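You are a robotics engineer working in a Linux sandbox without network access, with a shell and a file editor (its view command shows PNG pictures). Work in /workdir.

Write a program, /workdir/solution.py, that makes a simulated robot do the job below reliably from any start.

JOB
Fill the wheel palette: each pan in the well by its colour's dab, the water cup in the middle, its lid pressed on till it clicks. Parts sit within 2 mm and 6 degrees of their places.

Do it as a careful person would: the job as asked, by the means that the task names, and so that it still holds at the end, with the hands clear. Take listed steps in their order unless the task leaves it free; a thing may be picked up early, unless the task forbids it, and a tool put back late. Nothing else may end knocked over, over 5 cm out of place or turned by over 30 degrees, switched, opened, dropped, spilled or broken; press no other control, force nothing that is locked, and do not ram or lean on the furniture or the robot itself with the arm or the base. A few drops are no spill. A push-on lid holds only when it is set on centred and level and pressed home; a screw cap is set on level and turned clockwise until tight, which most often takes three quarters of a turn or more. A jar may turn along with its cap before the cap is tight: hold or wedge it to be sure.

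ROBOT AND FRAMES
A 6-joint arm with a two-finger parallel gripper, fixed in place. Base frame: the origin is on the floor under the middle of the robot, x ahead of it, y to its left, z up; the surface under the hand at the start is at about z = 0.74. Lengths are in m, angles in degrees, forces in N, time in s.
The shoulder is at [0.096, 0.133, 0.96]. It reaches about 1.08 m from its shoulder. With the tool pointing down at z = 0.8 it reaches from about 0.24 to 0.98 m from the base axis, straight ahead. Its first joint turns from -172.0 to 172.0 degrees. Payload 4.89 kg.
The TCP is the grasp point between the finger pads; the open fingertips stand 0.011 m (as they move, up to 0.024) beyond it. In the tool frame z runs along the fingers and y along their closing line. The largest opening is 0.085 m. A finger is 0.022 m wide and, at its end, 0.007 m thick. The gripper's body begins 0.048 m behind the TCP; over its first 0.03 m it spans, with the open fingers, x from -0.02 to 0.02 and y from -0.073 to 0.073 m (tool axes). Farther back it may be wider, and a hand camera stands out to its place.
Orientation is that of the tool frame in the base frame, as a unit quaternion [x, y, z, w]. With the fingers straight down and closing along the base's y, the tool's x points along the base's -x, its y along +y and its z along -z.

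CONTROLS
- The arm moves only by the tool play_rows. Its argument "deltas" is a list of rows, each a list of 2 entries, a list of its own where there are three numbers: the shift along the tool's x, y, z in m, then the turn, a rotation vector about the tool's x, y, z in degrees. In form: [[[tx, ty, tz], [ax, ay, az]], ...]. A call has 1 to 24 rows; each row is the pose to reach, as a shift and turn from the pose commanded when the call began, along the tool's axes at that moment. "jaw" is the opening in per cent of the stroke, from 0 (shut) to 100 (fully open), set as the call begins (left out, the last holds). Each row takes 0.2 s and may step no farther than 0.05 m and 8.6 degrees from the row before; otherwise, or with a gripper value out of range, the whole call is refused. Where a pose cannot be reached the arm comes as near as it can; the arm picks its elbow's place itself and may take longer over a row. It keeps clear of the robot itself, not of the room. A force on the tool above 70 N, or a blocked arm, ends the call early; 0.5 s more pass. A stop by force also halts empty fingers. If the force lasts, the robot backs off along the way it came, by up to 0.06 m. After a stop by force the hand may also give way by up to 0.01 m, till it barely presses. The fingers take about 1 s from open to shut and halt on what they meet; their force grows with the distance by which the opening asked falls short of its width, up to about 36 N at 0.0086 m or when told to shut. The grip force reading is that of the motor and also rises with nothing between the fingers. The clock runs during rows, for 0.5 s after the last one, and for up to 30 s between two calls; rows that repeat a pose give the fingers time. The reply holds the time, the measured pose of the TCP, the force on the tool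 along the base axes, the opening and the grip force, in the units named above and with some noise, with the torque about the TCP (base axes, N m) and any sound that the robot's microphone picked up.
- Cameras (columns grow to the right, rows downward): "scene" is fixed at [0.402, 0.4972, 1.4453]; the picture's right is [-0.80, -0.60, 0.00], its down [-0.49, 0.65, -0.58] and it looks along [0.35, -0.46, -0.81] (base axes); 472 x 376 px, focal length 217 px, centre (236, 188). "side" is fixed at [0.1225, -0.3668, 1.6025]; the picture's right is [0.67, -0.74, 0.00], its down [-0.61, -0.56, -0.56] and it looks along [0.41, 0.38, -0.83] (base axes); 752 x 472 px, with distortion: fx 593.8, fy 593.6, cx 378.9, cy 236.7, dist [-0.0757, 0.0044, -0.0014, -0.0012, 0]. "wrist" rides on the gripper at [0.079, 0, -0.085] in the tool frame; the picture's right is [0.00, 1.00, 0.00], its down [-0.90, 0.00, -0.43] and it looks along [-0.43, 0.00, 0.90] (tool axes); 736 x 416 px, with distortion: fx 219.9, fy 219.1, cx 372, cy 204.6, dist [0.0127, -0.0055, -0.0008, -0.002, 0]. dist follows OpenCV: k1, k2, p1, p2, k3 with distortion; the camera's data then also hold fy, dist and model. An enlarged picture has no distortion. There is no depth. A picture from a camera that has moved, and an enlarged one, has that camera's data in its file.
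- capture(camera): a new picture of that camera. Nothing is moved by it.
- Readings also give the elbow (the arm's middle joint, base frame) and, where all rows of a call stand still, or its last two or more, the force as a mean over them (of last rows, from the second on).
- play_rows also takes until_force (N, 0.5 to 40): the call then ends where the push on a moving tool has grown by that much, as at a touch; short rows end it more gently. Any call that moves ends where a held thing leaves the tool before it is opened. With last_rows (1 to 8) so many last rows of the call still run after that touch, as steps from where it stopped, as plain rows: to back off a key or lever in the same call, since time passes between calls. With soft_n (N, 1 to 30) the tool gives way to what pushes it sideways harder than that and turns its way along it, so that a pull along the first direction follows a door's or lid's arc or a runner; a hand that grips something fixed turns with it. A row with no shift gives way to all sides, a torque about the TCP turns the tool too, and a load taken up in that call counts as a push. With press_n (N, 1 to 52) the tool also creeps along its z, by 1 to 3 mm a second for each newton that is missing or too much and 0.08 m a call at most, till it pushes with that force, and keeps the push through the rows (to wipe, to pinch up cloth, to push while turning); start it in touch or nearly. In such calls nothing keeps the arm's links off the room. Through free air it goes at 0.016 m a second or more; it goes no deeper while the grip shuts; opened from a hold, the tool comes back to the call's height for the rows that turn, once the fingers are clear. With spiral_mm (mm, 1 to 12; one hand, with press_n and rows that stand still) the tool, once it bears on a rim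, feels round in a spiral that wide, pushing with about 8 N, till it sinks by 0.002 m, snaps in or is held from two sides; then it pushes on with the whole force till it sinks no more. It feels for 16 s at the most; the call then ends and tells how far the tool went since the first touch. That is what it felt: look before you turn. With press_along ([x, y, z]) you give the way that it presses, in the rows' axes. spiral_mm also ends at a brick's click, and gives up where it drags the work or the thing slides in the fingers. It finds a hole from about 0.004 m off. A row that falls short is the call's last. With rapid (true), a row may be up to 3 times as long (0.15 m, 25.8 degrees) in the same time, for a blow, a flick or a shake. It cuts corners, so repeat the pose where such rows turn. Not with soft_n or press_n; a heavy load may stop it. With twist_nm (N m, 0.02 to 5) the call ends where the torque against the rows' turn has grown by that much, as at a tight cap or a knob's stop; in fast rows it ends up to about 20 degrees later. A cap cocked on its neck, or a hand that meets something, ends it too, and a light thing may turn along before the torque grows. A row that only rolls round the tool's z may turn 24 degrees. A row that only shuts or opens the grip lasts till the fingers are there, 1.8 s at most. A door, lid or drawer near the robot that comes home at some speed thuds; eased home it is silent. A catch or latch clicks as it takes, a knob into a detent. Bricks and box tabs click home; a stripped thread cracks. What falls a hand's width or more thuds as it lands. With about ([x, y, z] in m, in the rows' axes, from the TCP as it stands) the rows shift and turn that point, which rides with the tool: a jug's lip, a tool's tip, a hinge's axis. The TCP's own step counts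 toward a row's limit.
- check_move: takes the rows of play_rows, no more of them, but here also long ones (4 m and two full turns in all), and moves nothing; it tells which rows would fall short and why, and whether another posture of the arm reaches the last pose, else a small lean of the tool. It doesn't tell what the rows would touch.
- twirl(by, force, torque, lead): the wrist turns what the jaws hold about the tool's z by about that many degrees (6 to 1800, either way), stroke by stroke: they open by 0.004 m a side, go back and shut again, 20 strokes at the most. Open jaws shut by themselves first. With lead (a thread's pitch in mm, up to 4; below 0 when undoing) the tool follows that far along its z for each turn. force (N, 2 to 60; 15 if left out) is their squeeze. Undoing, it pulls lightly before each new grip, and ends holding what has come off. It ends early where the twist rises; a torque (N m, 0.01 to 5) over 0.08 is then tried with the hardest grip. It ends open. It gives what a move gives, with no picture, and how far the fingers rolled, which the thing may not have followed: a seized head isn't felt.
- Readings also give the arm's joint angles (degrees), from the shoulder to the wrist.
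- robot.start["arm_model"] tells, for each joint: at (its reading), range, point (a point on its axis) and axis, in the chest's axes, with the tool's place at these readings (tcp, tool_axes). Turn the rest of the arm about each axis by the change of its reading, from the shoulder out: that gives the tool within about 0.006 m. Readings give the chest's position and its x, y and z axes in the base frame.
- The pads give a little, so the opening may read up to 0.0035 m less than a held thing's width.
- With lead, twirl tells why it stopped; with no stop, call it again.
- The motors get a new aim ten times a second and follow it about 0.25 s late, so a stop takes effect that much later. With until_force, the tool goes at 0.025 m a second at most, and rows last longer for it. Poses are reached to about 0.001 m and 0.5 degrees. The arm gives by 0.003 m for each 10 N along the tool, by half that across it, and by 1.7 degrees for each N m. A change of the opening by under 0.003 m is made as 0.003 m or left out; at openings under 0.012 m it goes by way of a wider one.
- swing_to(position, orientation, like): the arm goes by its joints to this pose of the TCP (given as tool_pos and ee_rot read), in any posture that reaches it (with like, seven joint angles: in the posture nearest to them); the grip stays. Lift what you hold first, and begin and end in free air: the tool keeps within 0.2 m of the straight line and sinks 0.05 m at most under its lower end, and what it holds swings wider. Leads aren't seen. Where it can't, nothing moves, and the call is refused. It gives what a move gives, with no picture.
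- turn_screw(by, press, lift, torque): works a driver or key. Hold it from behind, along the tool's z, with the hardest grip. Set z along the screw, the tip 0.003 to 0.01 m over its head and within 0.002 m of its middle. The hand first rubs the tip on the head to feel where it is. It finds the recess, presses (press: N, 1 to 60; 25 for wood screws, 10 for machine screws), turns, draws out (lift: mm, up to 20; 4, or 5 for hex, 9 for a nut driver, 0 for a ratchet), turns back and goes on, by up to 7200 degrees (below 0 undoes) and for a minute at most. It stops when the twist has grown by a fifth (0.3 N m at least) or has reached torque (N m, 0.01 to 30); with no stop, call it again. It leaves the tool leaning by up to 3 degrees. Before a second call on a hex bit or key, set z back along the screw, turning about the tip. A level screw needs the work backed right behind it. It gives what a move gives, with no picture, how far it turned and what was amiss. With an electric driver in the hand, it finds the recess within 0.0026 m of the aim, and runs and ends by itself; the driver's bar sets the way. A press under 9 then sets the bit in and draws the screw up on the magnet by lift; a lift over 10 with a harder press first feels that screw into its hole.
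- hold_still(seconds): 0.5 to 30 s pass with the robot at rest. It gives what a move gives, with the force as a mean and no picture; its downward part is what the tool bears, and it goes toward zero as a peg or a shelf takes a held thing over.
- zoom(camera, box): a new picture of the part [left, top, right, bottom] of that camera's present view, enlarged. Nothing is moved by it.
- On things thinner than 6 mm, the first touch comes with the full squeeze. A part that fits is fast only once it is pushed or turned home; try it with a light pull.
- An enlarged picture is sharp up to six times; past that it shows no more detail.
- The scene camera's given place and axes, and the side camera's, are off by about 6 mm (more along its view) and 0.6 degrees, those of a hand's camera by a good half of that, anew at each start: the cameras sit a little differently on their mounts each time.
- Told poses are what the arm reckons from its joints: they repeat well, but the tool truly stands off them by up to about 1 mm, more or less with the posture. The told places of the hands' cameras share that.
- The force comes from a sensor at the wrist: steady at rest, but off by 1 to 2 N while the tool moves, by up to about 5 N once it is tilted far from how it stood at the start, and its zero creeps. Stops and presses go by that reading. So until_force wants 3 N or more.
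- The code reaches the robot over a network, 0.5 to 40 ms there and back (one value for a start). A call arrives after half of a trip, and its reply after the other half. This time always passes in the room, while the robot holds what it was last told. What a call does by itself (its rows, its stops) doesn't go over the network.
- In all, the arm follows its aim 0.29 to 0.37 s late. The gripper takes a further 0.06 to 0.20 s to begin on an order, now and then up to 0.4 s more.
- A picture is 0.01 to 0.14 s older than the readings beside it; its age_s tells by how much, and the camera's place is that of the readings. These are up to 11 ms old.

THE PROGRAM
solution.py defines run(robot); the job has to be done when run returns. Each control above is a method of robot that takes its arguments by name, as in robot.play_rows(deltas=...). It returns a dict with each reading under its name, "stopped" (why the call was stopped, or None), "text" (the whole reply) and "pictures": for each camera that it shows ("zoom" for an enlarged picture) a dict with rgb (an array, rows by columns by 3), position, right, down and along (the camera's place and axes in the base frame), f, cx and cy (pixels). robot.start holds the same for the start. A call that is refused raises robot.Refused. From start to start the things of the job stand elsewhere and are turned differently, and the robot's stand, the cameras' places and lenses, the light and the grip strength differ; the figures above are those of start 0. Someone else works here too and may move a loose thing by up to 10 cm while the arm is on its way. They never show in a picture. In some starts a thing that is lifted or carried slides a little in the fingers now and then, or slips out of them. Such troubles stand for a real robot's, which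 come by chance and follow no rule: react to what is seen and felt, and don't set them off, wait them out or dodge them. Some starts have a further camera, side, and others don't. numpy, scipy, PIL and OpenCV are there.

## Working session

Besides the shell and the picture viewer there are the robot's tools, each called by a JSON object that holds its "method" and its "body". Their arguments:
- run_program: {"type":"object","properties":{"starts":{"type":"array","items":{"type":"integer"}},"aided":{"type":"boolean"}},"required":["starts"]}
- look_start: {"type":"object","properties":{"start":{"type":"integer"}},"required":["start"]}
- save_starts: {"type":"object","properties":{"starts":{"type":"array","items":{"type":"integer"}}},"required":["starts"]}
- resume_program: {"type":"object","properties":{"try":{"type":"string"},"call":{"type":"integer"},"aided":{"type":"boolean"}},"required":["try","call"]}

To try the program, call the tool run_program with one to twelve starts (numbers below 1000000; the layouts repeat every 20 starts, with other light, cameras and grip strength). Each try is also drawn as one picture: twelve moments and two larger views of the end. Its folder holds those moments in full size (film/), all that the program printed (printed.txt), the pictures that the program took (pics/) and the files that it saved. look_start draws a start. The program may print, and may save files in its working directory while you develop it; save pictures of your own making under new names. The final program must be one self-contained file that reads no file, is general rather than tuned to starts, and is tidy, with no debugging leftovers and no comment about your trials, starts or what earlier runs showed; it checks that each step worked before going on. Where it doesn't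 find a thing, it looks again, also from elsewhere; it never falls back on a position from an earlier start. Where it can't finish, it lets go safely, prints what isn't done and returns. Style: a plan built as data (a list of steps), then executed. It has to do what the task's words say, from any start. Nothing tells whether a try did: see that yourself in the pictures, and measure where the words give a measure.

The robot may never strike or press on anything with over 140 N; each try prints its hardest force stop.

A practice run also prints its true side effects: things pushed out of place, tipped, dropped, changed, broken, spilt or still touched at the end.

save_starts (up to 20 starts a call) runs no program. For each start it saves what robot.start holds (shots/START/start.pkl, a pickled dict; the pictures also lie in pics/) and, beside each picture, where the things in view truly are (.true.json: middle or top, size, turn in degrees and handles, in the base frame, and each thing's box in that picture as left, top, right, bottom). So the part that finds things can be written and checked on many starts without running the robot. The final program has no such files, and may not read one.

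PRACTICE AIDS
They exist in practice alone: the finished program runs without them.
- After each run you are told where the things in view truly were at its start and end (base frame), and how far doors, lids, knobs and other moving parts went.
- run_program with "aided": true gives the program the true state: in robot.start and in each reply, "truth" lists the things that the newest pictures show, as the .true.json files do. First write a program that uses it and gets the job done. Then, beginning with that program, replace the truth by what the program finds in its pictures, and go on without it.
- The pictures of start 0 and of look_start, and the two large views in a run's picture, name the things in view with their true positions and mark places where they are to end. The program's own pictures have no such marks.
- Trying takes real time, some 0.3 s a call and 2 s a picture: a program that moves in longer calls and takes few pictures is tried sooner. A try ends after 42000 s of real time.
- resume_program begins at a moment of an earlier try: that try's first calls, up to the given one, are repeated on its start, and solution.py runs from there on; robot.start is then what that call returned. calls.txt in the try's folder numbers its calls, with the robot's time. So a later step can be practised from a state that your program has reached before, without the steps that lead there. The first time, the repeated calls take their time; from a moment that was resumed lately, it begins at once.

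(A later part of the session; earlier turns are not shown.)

View /workdir/v/a.png

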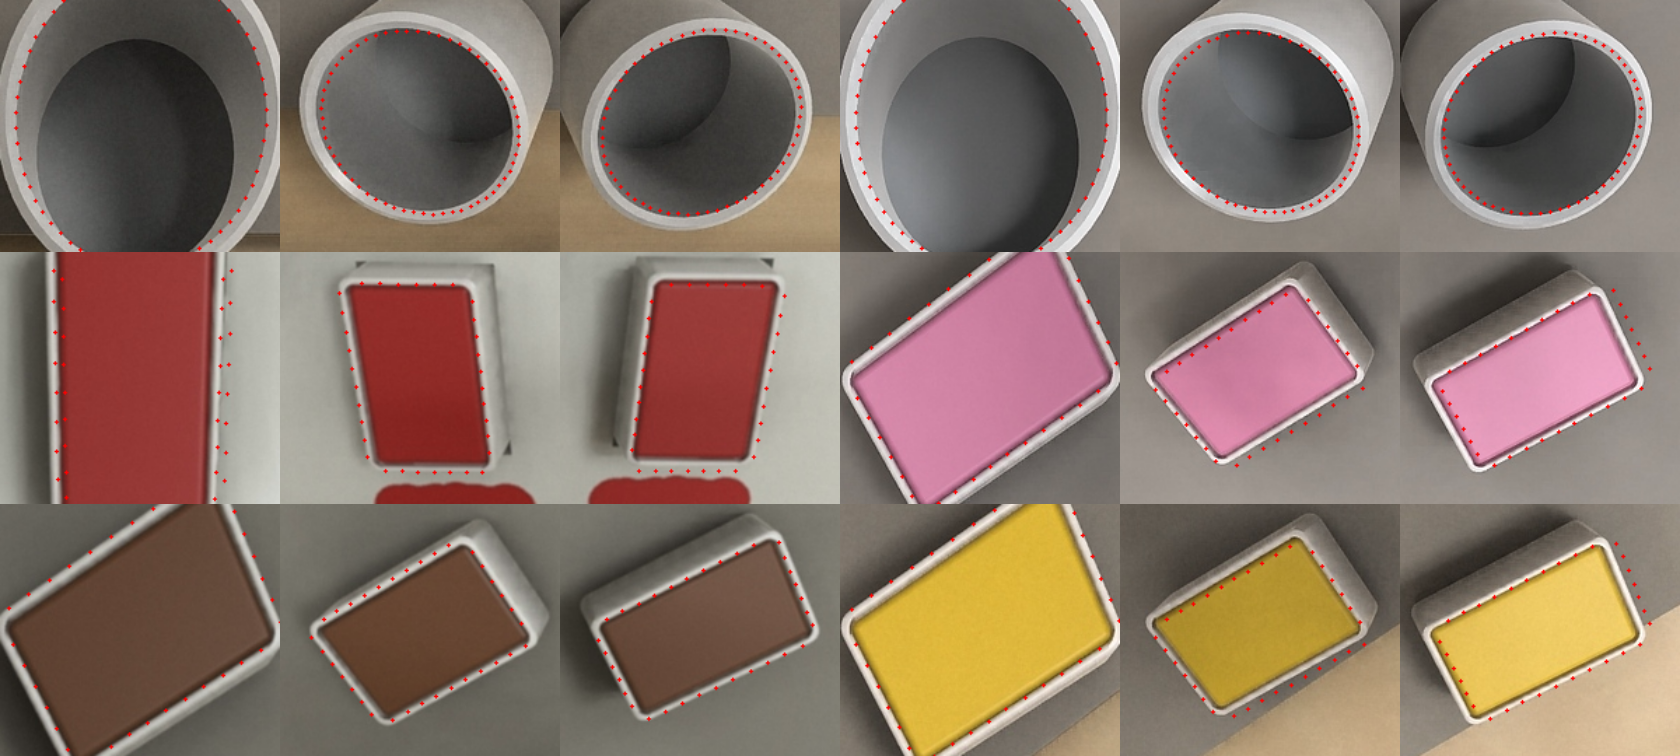

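```bash
cd /workdir; wc -l src/*.py; cat src/00_head.py src/10_geometry.py src/20_view.py
```

```text
   37 src/00_head.py
   50 src/10_geometry.py
  204 src/20_view.py
   92 src/30_palette.py
   89 src/35_parts.py
  121 src/40_arm.py
  398 src/50_job.py
   41 src/60_plan.py
   58 src/90_dev.py
 1090 total
"""Fills the wheel palette: nine pans by their dabs, the water cup in the middle, its lid on.

Everything is found with the wrist camera, which is first calibrated on the palette itself.
A pose is a 4 x 4 matrix in the base frame; a thing's origin is the middle of its top.
"""
from dataclasses import dataclass
from itertools import product
from typing import Callable

import cv2
import numpy as np
from numpy.linalg import inv, norm
from scipy.ndimage import gaussian_filter1d
from scipy.optimize import least_squares, linear_sum_assignment
from scipy.spatial.transform import Rotation

MM = 0.001
DEG = np.pi / 180
UP = np.array([0.0, 0.0, 1.0])
DOWNWARD = np.diag([-1.0, 1.0, -1.0, 1.0])

TABLE_Z = 0.74
BOARD_SIZE = (240 * MM, 620 * MM, 8 * MM)
PALETTE_RADIUS, PALETTE_HEIGHT = 97 * MM, 12 * MM
PALETTE_Z = TABLE_Z + BOARD_SIZE[2] + PALETTE_HEIGHT
WELL_SIZE, WELL_DEPTH = (31.7 * MM, 20.7 * MM), 4 * MM
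WELL_CIRCLE, DAB_CIRCLE, MIDDLE_WELL_RADIUS = 62 * MM, 88 * MM, 22.5 * MM

PAINTS = {"yellow": (225, 185, 45), "orange": (215, 105, 35), "red": (190, 40, 40),
          "blue": (65, 90, 180), "teal": (45, 150, 155), "green": (60, 140, 60),
          "brown": (125, 80, 55), "pink": (235, 140, 180), "purple": (120, 75, 170)}


class Setback(Exception):
    """An attempt didn't work; the step may be tried again."""


# ---------------------------------------------------------------- geometry

def frame(position=(0, 0, 0), turn=(0, 0, 0)):
    """A 4 x 4 pose from a position and a rotation vector in radians."""
    pose = np.eye(4)
    pose[:3, :3] = cv2.Rodrigues(np.array(turn, float))[0]
    pose[:3, 3] = position
    return pose


def spin(degrees, axis=UP):
    return frame(turn=np.radians(degrees) * np.asarray(axis, float))


def twist(pose):
    """Position and rotation vector of a pose, as six numbers."""
    return np.r_[pose[:3, 3], Rotation.from_matrix(pose[:3, :3]).as_rotvec()]


def carry(pose, points):
    return np.asarray(points, float) @ pose[:3, :3].T + pose[:3, 3]


def heading(pose):
    return np.degrees(np.arctan2(pose[1, 0], pose[0, 0]))


def tilt(pose):
    """Degrees between a pose's z axis and the vertical, up or down."""
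    return np.degrees(np.arccos(min(1.0, abs(pose[2, 2]))))


def levelled(pose):
    return frame(pose[:3, 3]) @ spin(heading(pose))


def hand_pose(position, yaw=0.0, pitch=0.0):
    """The tool pointing down; at yaw 0 its camera is on the robot's side."""
    return frame(position) @ spin(yaw) @ spin(pitch, (0, 1, 0)) @ DOWNWARD


def wrap(degrees, period=360.0):
    return (degrees + period / 2) % period - period / 2


def apart(a, b):
    """Distance of two poses as seen from above."""
    return float(np.hypot(*(a[:2, 3] - b[:2, 3])))


# ---------------------------------------------------------------- pictures and outline fitting

class View:
    """An enlarged wrist picture; `mount` corrects the camera's told place."""

    def __init__(self, picture, mount):
        self.rgb = np.asarray(picture["rgb"], np.float32)
        self.white = self.rgb.min(axis=2)
        axes = np.column_stack([picture["right"], picture["down"], picture["along"]])
        self.told = frame(picture["position"], Rotation.from_matrix(axes).as_rotvec())
        self.camera = self.told @ mount
        self.focal = picture["f"]
        self.centre = np.array([picture["cx"], picture["cy"]]) - 0.5
        self.size = np.array(self.rgb.shape[1::-1])
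        self.hidden = np.zeros(self.white.shape, np.uint8)

    def project(self, points):
        local = (np.asarray(points) - self.camera[:3, 3]) @ self.camera[:3, :3]
        return local[..., :2] / np.maximum(local[..., 2:], 1e-3) * self.focal + self.centre

    def hide(self, points, margin=2 * MM):
        """Marks the part of the picture that a convex body covers."""
        hull = cv2.convexHull(np.clip(self.project(points), -9999, 9999).astype(np.int32))
        cv2.fillConvexPoly(self.hidden, hull, 1)
        cv2.polylines(self.hidden, [hull], True, 1, 1 + int(2 * margin * self.focal / 0.1))

    def shows(self, pixels, margin=3):
        inside = np.all((pixels > margin) & (pixels < self.size - 1 - margin), axis=-1)
        cells = np.clip(pixels, 0, self.size - 1).astype(int)
        return inside & (self.hidden[cells[..., 1], cells[..., 0]] == 0)

    def on_plane(self, pixels, z):
        flat = (np.asarray(pixels, float) - self.centre) / self.focal
        rays = np.concatenate([flat, np.ones_like(flat[..., :1])], axis=-1) @ self.camera[:3, :3].T
        return self.camera[:3, 3] + rays * (z - self.camera[2, 3]) / np.minimum(rays[..., 2:], -0.3)

    def pixels_per_metre(self, point):
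        return self.focal / max(0.02, (point - self.camera[:3, 3]) @ self.camera[:3, 2])

    def colours(self, points):
        return sample(self.rgb, self.project(points)[None])[0]


class Plan:
    """A view redrawn as from straight above, for things at height z, one millimetre to the pixel."""

    def __init__(self, view, z):
        corners = view.on_plane(np.array([[0, 0], [1, 0], [0, 1], [1, 1]]) * view.size, z)
        self.origin = np.r_[corners[:, :2].min(axis=0), z]
        shape = ((corners[:, :2].max(axis=0) - self.origin[:2]) / MM).astype(int)
        pixels = view.project(self.place(np.stack(np.indices(shape), axis=-1)))
        blur = 0.5 * MM * view.pixels_per_metre(view.on_plane(view.size / 2, z))
        self.rgb = sample(cv2.GaussianBlur(view.rgb, (0, 0), blur), pixels)
        self.shown = view.shows(pixels, 1)

    def place(self, cells):
        cells = np.asarray(cells, float)
        return self.origin + MM * np.concatenate([cells, np.zeros_like(cells[..., :1])], axis=-1)

    def discs(self, inner, outer, step, least):
        """Places, best first, where the log brightness steps by `step` between two radii all round."""
        image = np.log(np.where(self.shown, self.rgb.min(axis=2) + 8, np.nan)).astype(np.float32)
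        pad = int(outer / MM) + 2
        padded = np.pad(image, pad, constant_values=np.nan)
        votes = np.zeros_like(image)
        for angle in np.arange(32) * np.pi / 16:
            rings = []
            for radius in (inner, outer):
                row, column = pad + np.round(radius / MM * np.array([np.cos(angle), np.sin(angle)])).astype(int)
                rings.append(padded[row:row + image.shape[0], column:column + image.shape[1]])
            votes += np.nan_to_num(np.clip((rings[1] - rings[0]) / step, -1, 1)) / 32
        votes = cv2.GaussianBlur(votes, (0, 0), 0.4 * (outer - inner) / MM / 2)
        found = []
        while votes.max() > least and len(found) < 4:
            cell = np.unravel_index(votes.argmax(), votes.shape)
            found.append((self.place(cell), float(votes[cell])))
            cv2.circle(votes, (int(cell[1]), int(cell[0])), int(outer / MM), 0, -1)
        return found

    def patches(self):
        """Pose and colour of each evenly coloured oblong that has about the size of a pan's paint."""
        image = np.log(self.rgb + 20)
        slope = norm(np.dstack([cv2.Sobel(image, -1, 1, 0), cv2.Sobel(image, -1, 0, 1)]), axis=2) / 8
        _, labels, stats, _ = cv2.connectedComponentsWithStats(np.uint8((slope < 0.04) & self.shown), connectivity=4)
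        found = []
        for label in np.flatnonzero((stats[:, 4] > 30) & (stats[:, 4] < 750)):
            core = labels == label
            colour = np.median(self.rgb[core], axis=0)
            near = cv2.dilate(np.uint8(core), np.ones((9, 9))) > 0
            cells = np.argwhere(near)[norm(image[near] - np.log(colour + 20), axis=1) < 0.25]
            if np.ptp(colour) < 0.2 * colour.max() or not self.shown[near].all():
                continue
            middle, sides, angle = cv2.minAreaRect(cells.astype(np.float32))
            if 18 < max(sides) < 35 and 8 < min(sides) < 22 and len(cells) > 0.75 * np.prod(sides):
                found.append((frame(self.place(middle)) @ spin(angle + 90 * (sides[0] < sides[1])), colour))
        return found


def triangulate(views, points):
    """The point nearest to the sight lines from each view through its own point."""
    matrix, vector = np.zeros((3, 3)), np.zeros(3)
    for view, point in zip(views, points):
        ray = point - view.camera[:3, 3]
        across = np.eye(3) - np.outer(ray, ray) / (ray @ ray)
        matrix, vector = matrix + across, vector + across @ point
    return np.linalg.solve(matrix, vector)


def sample(image, pixels):
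    pixels = pixels.astype(np.float32)
    return cv2.remap(image, pixels[..., 0], pixels[..., 1], cv2.INTER_LINEAR,
                     borderMode=cv2.BORDER_REPLICATE)


def circle(radius, rise, z=0.0, count=60):
    """Outline rows: a point, its outward normal, and +1 or -1 for brighter or darker outside."""
    angle = np.arange(count) * 2 * np.pi / count
    outward = np.column_stack([np.cos(angle), np.sin(angle), np.zeros(count)])
    return np.column_stack([outward * radius + z * UP, outward, np.full(count, rise)])


def rectangle(length, width, rise, corner=2.5 * MM):
    rows = []
    for side in (1, -1):
        for x in np.linspace(corner - length / 2, length / 2 - corner, round(length / (3 * MM))):
            rows.append([x, side * width / 2, 0, 0, side, 0, rise])
        for y in np.linspace(corner - width / 2, width / 2 - corner, round(width / (3 * MM))):
            rows.append([side * length / 2, y, 0, side, 0, 0, rise])
    return np.array(rows)


def moved(rows, pose):
    return np.column_stack([carry(pose, rows[:, :3]), rows[:, 3:6] @ pose[:3, :3].T, rows[:, 6]])


def facing(rows, eye):
    """Cosine between each outline point's normal and its way to the eye."""
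    way = eye - rows[:, :3]
    return (way * rows[:, 3:6]).sum(axis=1) / norm(way, axis=1)


def find_edges(view, image, rows, pose, reach):
    """Looks for the strongest brightness step across each outline point, within reach.

    Returns which points have one, its pixel and direction, and how many points are in view.
    """
    points = carry(pose, rows[:, :3])
    outward = rows[:, 3:6] @ pose[:3, :3].T
    pixels = view.project(points)
    along = view.project(points + 1e-4 * np.cross(outward, pose[:3, 2])) - pixels
    along /= norm(along, axis=1, keepdims=True) + 1e-12
    across = along[:, ::-1] * [-1, 1]
    across *= np.sign((across * (view.project(points + 1e-4 * outward) - pixels)).sum(axis=1))[:, None]
    span = np.ceil(max(2.0, reach * view.pixels_per_metre(pose[:3, 3]))) + 2
    offsets = np.arange(-span, span + 0.1, 0.5)
    line = pixels[:, None] + across[:, None] * offsets[None, :, None]
    profile = np.mean([sample(image, line + k * along[:, None]) for k in range(-2, 3)], axis=0)
    slope = 2 * rows[:, 6:] * gaussian_filter1d(profile, 1.5, axis=1, order=1)
    best = slope[:, 4:-4].argmax(axis=1) + 4
    before, peak, after = (slope[np.arange(len(rows)), best + k] for k in (-1, 0, 1))
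    fraction = 0.25 * (before - after) / np.minimum(before - 2 * peak + after, -1e-9)
    edges = pixels + across * (offsets[best] + np.clip(fraction, -0.5, 0.5))[:, None]
    shown = view.shows(pixels)
    found = shown & (peak > 1.5) & (peak >= before) & (peak >= after)
    return found, edges[found], across[found], int(shown.sum())


def fit_outline(views, outline, pose, reaches, spread, images=None):
    """Moves a pose till outline(eye) lies on the views' edges, searching `reaches` mm in turn.

    `spread` tells how far it may stray: mm along and degrees about its own axes.
    Returns the pose and the share of the outline that lies on edges.
    """
    images = images or [view.white for view in views]
    prior = 1 / (np.array(spread) * [MM, MM, MM, DEG, DEG, DEG]) ** 2
    scale = np.mean([view.pixels_per_metre(pose[:3, 3]) for view in views])
    state = np.zeros(6)

    def posed(values):
        return pose @ frame(values[:3], values[3:])

    def misfit(values, edges):
        return np.concatenate([((view.project(carry(posed(values), points)) - pixels) * across).sum(axis=1)
                               for view, (points, pixels, across, _) in zip(views, edges)])

    for reach in np.array(reaches) * MM:
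        now = posed(state)
        edges = []
        for view, image in zip(views, images):
            rows = outline(carry(inv(now), view.camera[:3, 3]))
            found, *rest = find_edges(view, image, rows, now, reach)
            edges.append((rows[found, :3], *rest))
        if sum(len(edge[0]) for edge in edges) < 8:
            return now, 0.0
        for soft in np.maximum(0.5, reach * scale * np.array([0.6, 0.35, 0.2, 0.12])):
            error = misfit(state, edges)
            slopes = np.column_stack([(misfit(state + 1e-6 * unit, edges) - error) / 1e-6 for unit in np.eye(6)])
            weight = 20 * len(views) / len(error) / (soft ** 2 + error ** 2)
            state = state - np.linalg.solve(slopes.T @ (slopes * weight[:, None]) + np.diag(prior),
                                            slopes.T @ (weight * error) + prior * state)
    close = np.abs(misfit(state, edges)) < max(1.0, 0.25 * MM * scale)
    return posed(state), close.sum() / sum(edge[3] for edge in edges)
```

```bash
cd /workdir; cat src/30_palette.py src/35_parts.py
```

```text
# ---------------------------------------------------------------- the palette

WELLS = [spin(40 * k) @ frame((WELL_CIRCLE, 0, 0)) for k in range(9)]
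DABS = [spin(40 * k) @ frame((DAB_CIRCLE, 0, 0)) for k in range(9)]
WELL_EDGES = [moved(rectangle(*WELL_SIZE, 1), well) for well in WELLS]
MIDDLE_EDGE = circle(MIDDLE_WELL_RADIUS, 1, count=40)
PALETTE_EDGES = np.vstack(WELL_EDGES + [MIDDLE_EDGE])


def paint_of(colour, white):
    """Hue in degrees, log strength and paleness of a colour; a white sheen changes only the last."""
    red, green, blue = light = (np.asarray(colour) / white) ** 2.2
    return np.array([np.degrees(np.arctan2(0.866 * (green - blue), red - (green + blue) / 2)),
                     np.log(np.ptp(light) + 1e-3), light.min()])


def unlikeness(a, b):
    """Under about 1 for the same paint."""
    return float(norm([wrap(a[0] - b[0]) / 7, (a[1] - b[1]) / 0.9, max(0, abs(a[2] - b[2]) - 0.15) / 0.22]))


def spot_palette(view):
    """The rough pose of a bright disc with a ring of nine dabs that lies wholly in view, or None."""
    for place, _ in Plan(view, PALETTE_Z).discs(PALETTE_RADIUS - 3 * MM, PALETTE_RADIUS + 5 * MM, -0.3, 0.5):
        ring = circle(DAB_CIRCLE, 0, count=180)[:, :3]
        if view.shows(view.project(ring + place)).all():
            white = view.colours(ring + place).min(axis=1)
            wave = -np.mean(white * np.exp(9j * np.arctan2(ring[:, 1], ring[:, 0]))) / white.mean()
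            if abs(wave) > 0.1:
                return frame(place) @ spin(np.degrees(np.angle(wave)) / 9)
    return None


def read_dabs(views, palette):
    """The paint of each dab, in the order of WELLS."""
    paints = []
    for dab in DABS:
        spots = carry(palette @ dab, np.outer([-4, 0, 4], [0, MM, 0]))
        beside = carry(palette @ dab, [[-5 * MM, 22 * MM, 0], [-5 * MM, -22 * MM, 0]])
        colours = [np.median(view.colours(spots), axis=0) / view.colours(beside).mean()
                   for view in views if view.shows(view.project(spots)).all()]
        if not colours:
            raise Setback("a dab is out of view")
        paints.append(paint_of(np.median(colours, axis=0), 1.0))
    return paints


def trace_dabs(views, palette):
    """Outline rows of the dabs, which mark the palette's pose when its wells are full."""
    rows = np.vstack([moved(rectangle(24 * MM, 9 * MM, 1, corner=3.5 * MM), dab @ spin(90)) for dab in DABS])
    places = np.full((len(views), len(rows), 3), np.nan)
    for place, view in zip(places, views):
        found, pixels, _, _ = find_edges(view, view.white, rows, palette, 3 * MM)
        place[found] = carry(inv(palette), view.on_plane(pixels, palette[2, 3]))
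    offsets = ((places - rows[:, :3]) * rows[:, 3:6]).sum(axis=2)
    seen = np.isfinite(offsets).sum(axis=0) >= 3
    rows, offsets = rows[seen], offsets[:, seen]
    rows[:, :3] += np.nanmedian(offsets, axis=0)[:, None] * rows[:, 3:6]
    return rows[np.nanstd(offsets, axis=0) < 0.4 * MM]


def calibrate(views, guess):
    """The camera's mount correction and the palette's pose that agree best with all views."""
    mount, palette, marks = np.eye(4), guess, PALETTE_EDGES[::5, :3]
    for reaches, spread in (((6, 4, 2, 1, 0.7), (8, 8, 8, 2, 2, 3)), ((0.7, 0.5), (3, 3, 3, 2, 2, 2))):
        seen = []
        for view in views:
            view.camera = view.told @ mount
            pose, share = fit_outline([view], lambda eye: PALETTE_EDGES, palette, reaches, spread)
            if share > 0.6:
                seen.append((view, view.project(carry(pose, marks))))
        if len(seen) < len(views) - 1:
            raise Setback("the palette's wells don't show well enough")

        def unpack(values):
            return frame(values[:3], values[3:6]), levelled(guess) @ frame(values[6:9], (0, 0, values[9]))

        def misfit(values):
            correction, pose = unpack(values)
            for view, _ in seen:
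                view.camera = view.told @ correction
            return np.concatenate([(view.project(carry(pose, marks)) - pixels).ravel() for view, pixels in seen])

        best = least_squares(misfit, np.zeros(10), x_scale=MM, loss="soft_l1")
        mount, palette = unpack(best.x)
    if np.percentile(np.abs(best.fun), 90) > 2.5:
        raise Setback("the views of the palette disagree")
    for view in views:
        view.camera = view.told @ mount
    return mount, palette


# ---------------------------------------------------------------- the parts

@dataclass(frozen=True)
class Shape:
    """A box or an upright cylinder below its origin."""
    size: tuple
    round: bool = False
    grip_depth: float = 0.0
    outline: Callable = None

    def rim(self, z):
        if self.round:
            return circle(self.size[0] / 2, 0, z, count=16)[:, :3]
        return np.array(list(product((-0.5, 0, 0.5), (-0.5, 0, 0.5), [0]))) * self.size + z * UP

    def foot(self):
        return self.rim(-self.size[2])

    def hull(self):
        return np.vstack([self.rim(0), self.foot()])

    def distance(self, pose, points):
        """From the surface to the nearest of the points; below zero if one is inside."""
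        local = np.abs(carry(inv(pose), points) + self.size[2] / 2 * UP)
        if self.round:
            local = np.column_stack([np.hypot(local[:, 0], local[:, 1]), np.zeros(len(local)), local[:, 2]])
        beyond = local - np.array(self.size) / 2
        return float((norm(np.maximum(beyond, 0), axis=1) + np.minimum(beyond.max(axis=1), 0)).min())


PAINT_EDGE = rectangle(28.5 * MM, 17.5 * MM, 1)
PAN_INSIDE, PAN_OUTSIDE = rectangle(29 * MM, 18 * MM, 1), rectangle(31 * MM, 20 * MM, -1)
CUP_INSIDE = circle(19 * MM, 1)
LID_TOP, LID_FOOT = circle(25 * MM, 1, -0.5 * MM), circle(25 * MM, 1, -12 * MM)


def pan_outline(eye):
    return np.vstack([PAN_INSIDE[facing(PAN_INSIDE, eye) > -0.15], PAN_OUTSIDE[facing(PAN_OUTSIDE, eye) < -0.05]])


def lid_outline(eye):
    return np.vstack([LID_TOP[facing(LID_TOP, eye) < 0], LID_FOOT[facing(LID_FOOT, eye) > 0]])


PAN = Shape((31 * MM, 20 * MM, 12 * MM), False, 6.5 * MM, pan_outline)
CUP = Shape((44 * MM, 44 * MM, 40 * MM), True, 22 * MM, lambda eye: CUP_INSIDE)
LID = Shape((50 * MM, 50 * MM, 12 * MM), True, 8 * MM, lid_outline)
SHAPES = {**{paint: PAN for paint in PAINTS}, "cup": CUP, "lid": LID}
LID_THICKNESS = 2 * MM

TABLE = Shape((3.0, 3.0, 0.5))
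BOARD = Shape(BOARD_SIZE)
PALETTE = Shape((2 * PALETTE_RADIUS, 2 * PALETTE_RADIUS, PALETTE_HEIGHT), True)
LEAFLET = Shape((0.66, 0.6, 0.1))
LEAFLET_BY_BOARD = frame((0.14, 0, -BOARD_SIZE[2])) @ spin(-54, (0, 1, 0))


def sight_pans(view, z, paints, painted):
    """The rough pose of the best match in a view for each paint; painted(pose) tells mere pictures."""
    best = {}
    for pose, colour in Plan(view, z).patches():
        if painted(pose):
            continue
        across = PAN_INSIDE[:, None, :3] + PAN_INSIDE[:, None, 3:6] * np.linspace(-2.5, 3, 12)[:, None] * MM
        white = np.percentile(sample(view.white, view.project(carry(pose, across))).max(axis=1), 70)
        paint = paint_of(colour, 1.08 * white)
        cost, name = min((unlikeness(paint, dab), name) for name, dab in paints.items())
        if cost < best.get(name, (1.4,))[0]:
            best[name] = (cost, pose)
    return {name: pose for name, (_, pose) in best.items()}


def sight_round(view, z, name):
    """The rough pose of the cup (a white ring round a grey hollow) or of the lid (a black disc)."""
    look = (16.5 * MM, 20.5 * MM, 0.35, 0.7) if name == "cup" else (21 * MM, 32 * MM, 0.5, 0.58)
    return {name: frame(place) for place, _ in Plan(view, z).discs(*look)[:1]}


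def fit_part(shape, views, guess):
    """The exact pose of a part in two close views, and the share of its outline that they bear out."""
    if shape is PAN:
        middle = carry(guess, rectangle(12 * MM, 6 * MM, 0)[:, :3])
        images = [np.minimum(150 * norm(np.log((view.rgb + 20) / (np.median(view.colours(middle), axis=0) + 20)),
                                        axis=2), 90) for view in views]
        guess, _ = fit_outline(views, lambda eye: PAINT_EDGE, guess, (6, 4, 3, 2, 1), (8, 8, 8, 20, 20, 15), images)
        return fit_outline(views, shape.outline, guess, (1, 0.6, 0.4), (3, 3, 3, 10, 10, 5))
    return fit_outline(views, shape.outline, guess, (6, 4, 3, 2, 1, 0.6), (8, 8, 8, 15, 15, 0.01))
```

```bash
cd /workdir; cat src/40_arm.py src/60_plan.py src/90_dev.py; cat dev.py sets.py
```

```text
# ---------------------------------------------------------------- the arm and its camera

STROKE = 85 * MM
CAMERA_ON_TOOL = frame((0.079, 0, -0.085)) @ spin(-25.5, (0, 1, 0)) @ spin(90)
ROWS_PER_CALL = 24
HAND_BODY = MM * np.array([*product((-20, 0, 20), np.linspace(-73, 73, 9), (-48, -78)),
                           *product((60, 80, 100), (-30, 0, 30), [-70]),
                           *product((-50, 0, 50), (-50, 0, 50), (-110, -160, -220))])


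def fingertip(opening):
    """How far the fingertips stand beyond the TCP at an opening."""
    return MM * np.interp(opening / MM, [0, 18, 30, 42, 51, 62, 74, 85],
                          [23.7, 23.9, 23.2, 21.8, 20.4, 18.2, 14.8, 10.6])


def finger(opening, side):
    """Points on a finger's surface, in the tool frame; it thickens towards its root."""
    tip = fingertip(opening)
    return np.array([[x, side * (opening / 2 + out * (7 * MM + 0.55 * max(0, rise - 8 * MM))), tip - rise]
                     for rise in MM * np.array([0, 4, 8, 14, 20, 28, 36, 48, 60])
                     for x in MM * np.linspace(-11, 11, 5) for out in (0, 1)])


def back(pose, distance):
    """A tool pose drawn back along the fingers."""
    return pose @ frame((0, 0, -distance))


class Arm:
    """Moves in base-frame poses, and keeps track of the commanded pose that rows start from."""

    def __init__(self, robot):
        self.robot = robot
        self.lens = robot.start["pictures"]["wrist"]
        self.mount = np.eye(4)
        self.clicks = 0
        self.read(robot.start)
        self.aim = self.pose

    def read(self, reply):
        self.pose = frame(reply["tool_pos"], Rotation.from_quat(reply["ee_rot"]).as_rotvec())
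        self.opening = reply["grip_width"]
        self.force = np.array(reply.get("mean force", reply["wrist_force"]))
        self.moment = np.array(reply["moment"])
        self.stopped = reply["stopped"]
        self.clicks += any(sound in str(reply.get("heard", "")) for sound in ("snap", "click"))

    def rows(self, poses):
        steps = [twist(inv(self.aim) @ pose) for pose in poses]
        return [[step[:3].tolist(), np.degrees(step[3:]).tolist()] for step in steps]

    def move(self, *goals, step=35 * MM, opening=None, pressing=False, **options):
        """Goes through the goals in straight lines. Returns False if something ended the move."""
        poses, start = [], self.aim
        for goal in goals:
            way = twist(inv(start) @ goal)
            count = int(max(1, np.ceil(norm(way[:3]) / step), np.ceil(norm(way[3:]) / (8 * DEG))))
            poses += [start @ frame(way[:3] * k / count, way[3:] * k / count) for k in range(1, count + 1)]
            start = goal
        poses += [start] * (3 if pressing else 2)
        if opening is not None:
            options["jaw"] = float(np.clip(100 * opening / STROKE, 0, 100))
        for first in range(0, len(poses), ROWS_PER_CALL):
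            part = poses[first:first + ROWS_PER_CALL]
            self.read(self.robot.play_rows(deltas=self.rows(part), **options))
            if self.stopped or (not pressing and norm(self.pose[:3, 3] - part[-1][:3, 3]) > 6 * MM):
                self.aim = self.pose
                return False
            drift = (0 if pressing else 0.4) * twist(inv(part[-1]) @ self.pose)
            self.aim = part[-1] @ frame(drift[:3], drift[3:])
        return True

    def set_jaws(self, opening):
        self.read(self.robot.play_rows(deltas=self.rows([self.aim] * 5),
                                       jaw=float(np.clip(100 * opening / STROKE, 0, 100))))

    def travel(self, goal, height, **options):
        """Rises to a height, crosses, and comes down on the goal."""
        height = max(height, goal[2, 3])
        here, above = self.aim.copy(), goal.copy()
        here[2, 3], above[2, 3] = max(height, here[2, 3]), height
        goals = [pose for pose, end in ((here, self.aim), (above, goal)) if pose[2, 3] > end[2, 3] + MM]
        if abs(heading(goal @ DOWNWARD) - heading(self.aim @ DOWNWARD)) > 150:
            halfway = (here[:3, 3] + above[:3, 3]) / 2
            goals.insert(int(here[2, 3] > self.aim[2, 3] + MM), hand_pose(halfway))
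        return self.move(*goals, goal, **options)

    def home_in(self, goal, probes, tolerance):
        """Comes down on a goal again and again, till points on the tool stand true sideways."""
        for attempt in range(10):
            self.move(back(goal, 3 * MM), goal, step=3 * MM)
            error = norm((carry(self.pose, probes) - carry(goal, probes))[:, :2], axis=1).max()
            if error < tolerance * (1 + attempt / 6):
                break
        return error

    def reaches(self, goal):
        return "fall short" not in self.robot.check_move(deltas=self.rows([goal]))["text"]

    def look(self, point, magnify, mask=True):
        """An enlarged wrist picture with a point in its middle."""
        local = carry(inv(self.pose @ CAMERA_ON_TOOL @ self.mount), point)
        middle = np.array([self.lens["cx"], self.lens["cy"]]) + self.lens["f"] * local[:2] / local[2]
        return self.zoom(middle, magnify, mask)

    def look_ahead(self):
        """The widest enlarged picture that stays clear of the open fingers."""
        return self.zoom((self.lens["cx"], 0), 1.8)

    def zoom(self, middle, magnify, mask=True):
        size = np.array(np.shape(self.lens["rgb"])[1::-1])
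        half = size / 2 / magnify
        middle = np.clip(middle, half, size - half)
        reply = self.robot.zoom(camera="wrist", box=np.r_[middle - half, middle + half].tolist())
        view = View(reply["pictures"]["zoom"], self.mount)
        for side in (1, -1) if mask else ():
            view.hide(carry(self.pose, finger(self.opening, side)))
        return view


# ---------------------------------------------------------------- the plan

@dataclass(frozen=True)
class Step:
    title: str
    action: Callable
    part: str = None
    needs: tuple = ()


PLAN = [
    Step("study the palette", Job.study_palette),
    Step("look over the board", Job.survey),
    *[Step(f"put the {paint} pan in its well", Job.fill_well, paint) for paint in PAINTS],
    Step("put the water cup in the middle", Job.fill_well, "cup"),
    Step("press the lid on the cup", Job.fit_lid, "lid", needs=("cup",)),
    Step("take the hand away", Job.withdraw),
]


def attempt(job, step, tries=4):
    for _ in range(tries):
        try:
            step.action(job, *[step.part] * (step.part is not None))
            return True
        except Setback as setback:
            print(f"{step.title}: {setback}")
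            if "in sight" in str(setback): return False
            try:
                job.recover()
            except Setback as again:
                print(again)
    return False


def run(robot):
    job = Job(robot)
    for step in PLAN:
        note("STEP", step.title)
        if not attempt(job, step):
            print("not done:", step.title)


NOTES, CALLS = [], [0]


def note(*items):
    out = []
    for item in items:
        if isinstance(item, np.ndarray) and item.shape == (6,):
            item = item * [1e3, 1e3, 1e3, 57.3, 57.3, 57.3]
        if isinstance(item, np.ndarray):
            item = "[" + " ".join(f"{v:.2f}" for v in item) + "]"
        out.append(f"{item:.3f}" if isinstance(item, float) else str(item))
    NOTES.append(" ".join(out) + f"  #{CALLS[0]}")


plain_run = run


def run(robot):
    import pickle, traceback
    pics = []

    class Spy:
        def __getattr__(self, name):
            thing = getattr(robot, name)
            if name not in ("zoom", "play_rows", "check_move", "swing_to", "hold_still"):
                return thing

            def call(**k):
                reply = thing(**k)
                CALLS[0] += 1
                if name == "zoom":
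                    p = dict(reply["pictures"]["zoom"])
                    p["rgb"] = cv2.imencode(".jpg", np.asarray(p["rgb"], np.uint8), [cv2.IMWRITE_JPEG_QUALITY, 97])[1]
                    pics.append(p)
                    note("  pic", len(pics) - 1)
                elif reply["stopped"] or "heard" in reply["text"]:
                    note("  STOP", str(reply["stopped"])[:50], reply.get("heard"), "t", reply.get("t"), reply["tool_pos"], reply["wrist_force"], reply["grip_width"])
                return reply
            return call

    global print
    shout = print
    def print(*a):
        note("PRINT", *a); shout(*a)
    init = Job.__init__
    jobs = []
    def keep(self, r):
        init(self, r); jobs.append(self)
    Job.__init__ = keep
    try:
        plain_run(Spy())
    except Exception:
        print(traceback.format_exc()[-900:])
    open("notes.txt", "w").write("\n".join(NOTES) + "\n")
    j = jobs[0]
    pickle.dump(dict(pics=pics, mount=j.arm.mount, palette=j.palette, paints=j.paints, seats=j.seats, dabs=j.dab_edges), open("log.pkl", "wb"))
import pickle, numpy as np, cv2, glob, os, importlib, sys
os.system('cat src/*.py > eng.py')
from eng import *
STARTS=[2,4,7,8,12,14,18,19]
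def load(s): return pickle.load(open(f'runs/008_start{s}/log.pkl','rb'))
def save(name, ims, cols=2, w=None):
    ims=[np.clip(i,0,255).astype(np.uint8) for i in ims]
    ims=[np.dstack([i]*3) if i.ndim==2 else i for i in ims]
    if w: ims=[cv2.resize(i,(w,int(i.shape[0]*w/i.shape[1])),interpolation=cv2.INTER_AREA if i.shape[1]>w else cv2.INTER_CUBIC) for i in ims]
    H=max(i.shape[0] for i in ims); W=max(i.shape[1] for i in ims)
    rows=(len(ims)+cols-1)//cols
    out=np.zeros((rows*H,cols*W,3),np.uint8)
    for k,i in enumerate(ims): out[k//cols*H:k//cols*H+i.shape[0],k%cols*W:k%cols*W+i.shape[1]]=i
    cv2.imwrite(f'v/{name}.png',out[...,::-1])
def true_pose(t):
    return np.array(t['centre'])
def run_log(d):
    L=pickle.load(open(glob.glob(f'runs/{d}*/log.pkl')[0],'rb'))
    def V(i):
        p=dict(L['pics'][i]); p['rgb']=cv2.imdecode(p['rgb'],1); return View(p,L['mount'])
    L['V']=V; return L
def draw(v,pts,col=(255,0,0),im=None):
    im=v.rgb.copy() if im is None else im
    for u in v.project(pts): cv2.circle(im,tuple(np.clip(u,-999,9999).round().astype(int).tolist()),1,col,-1)
    return im
# collects measured view sets from logs: (run, name, pic indices, logged pose, on palette?)
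from dev import *
import re
def sets(pattern):
    for f in sorted(glob.glob(f'runs/{pattern}/notes.txt')):
        lines=open(f).read().split('\n'); pics=[]
        for l in lines:
            if l.startswith('  pic'): pics.append(int(l.split()[1]))
            if l.startswith('measure'):
                m=re.match(r'measure (\w+) (\d) \[(.*?)\] ([\d.]+)',l); x=np.array(m[3].split(),float)
                yield f.split('/')[1],m[1],pics[-3:],frame(x[:3]/1e3,x[3:]/57.3),float(m[4])
```

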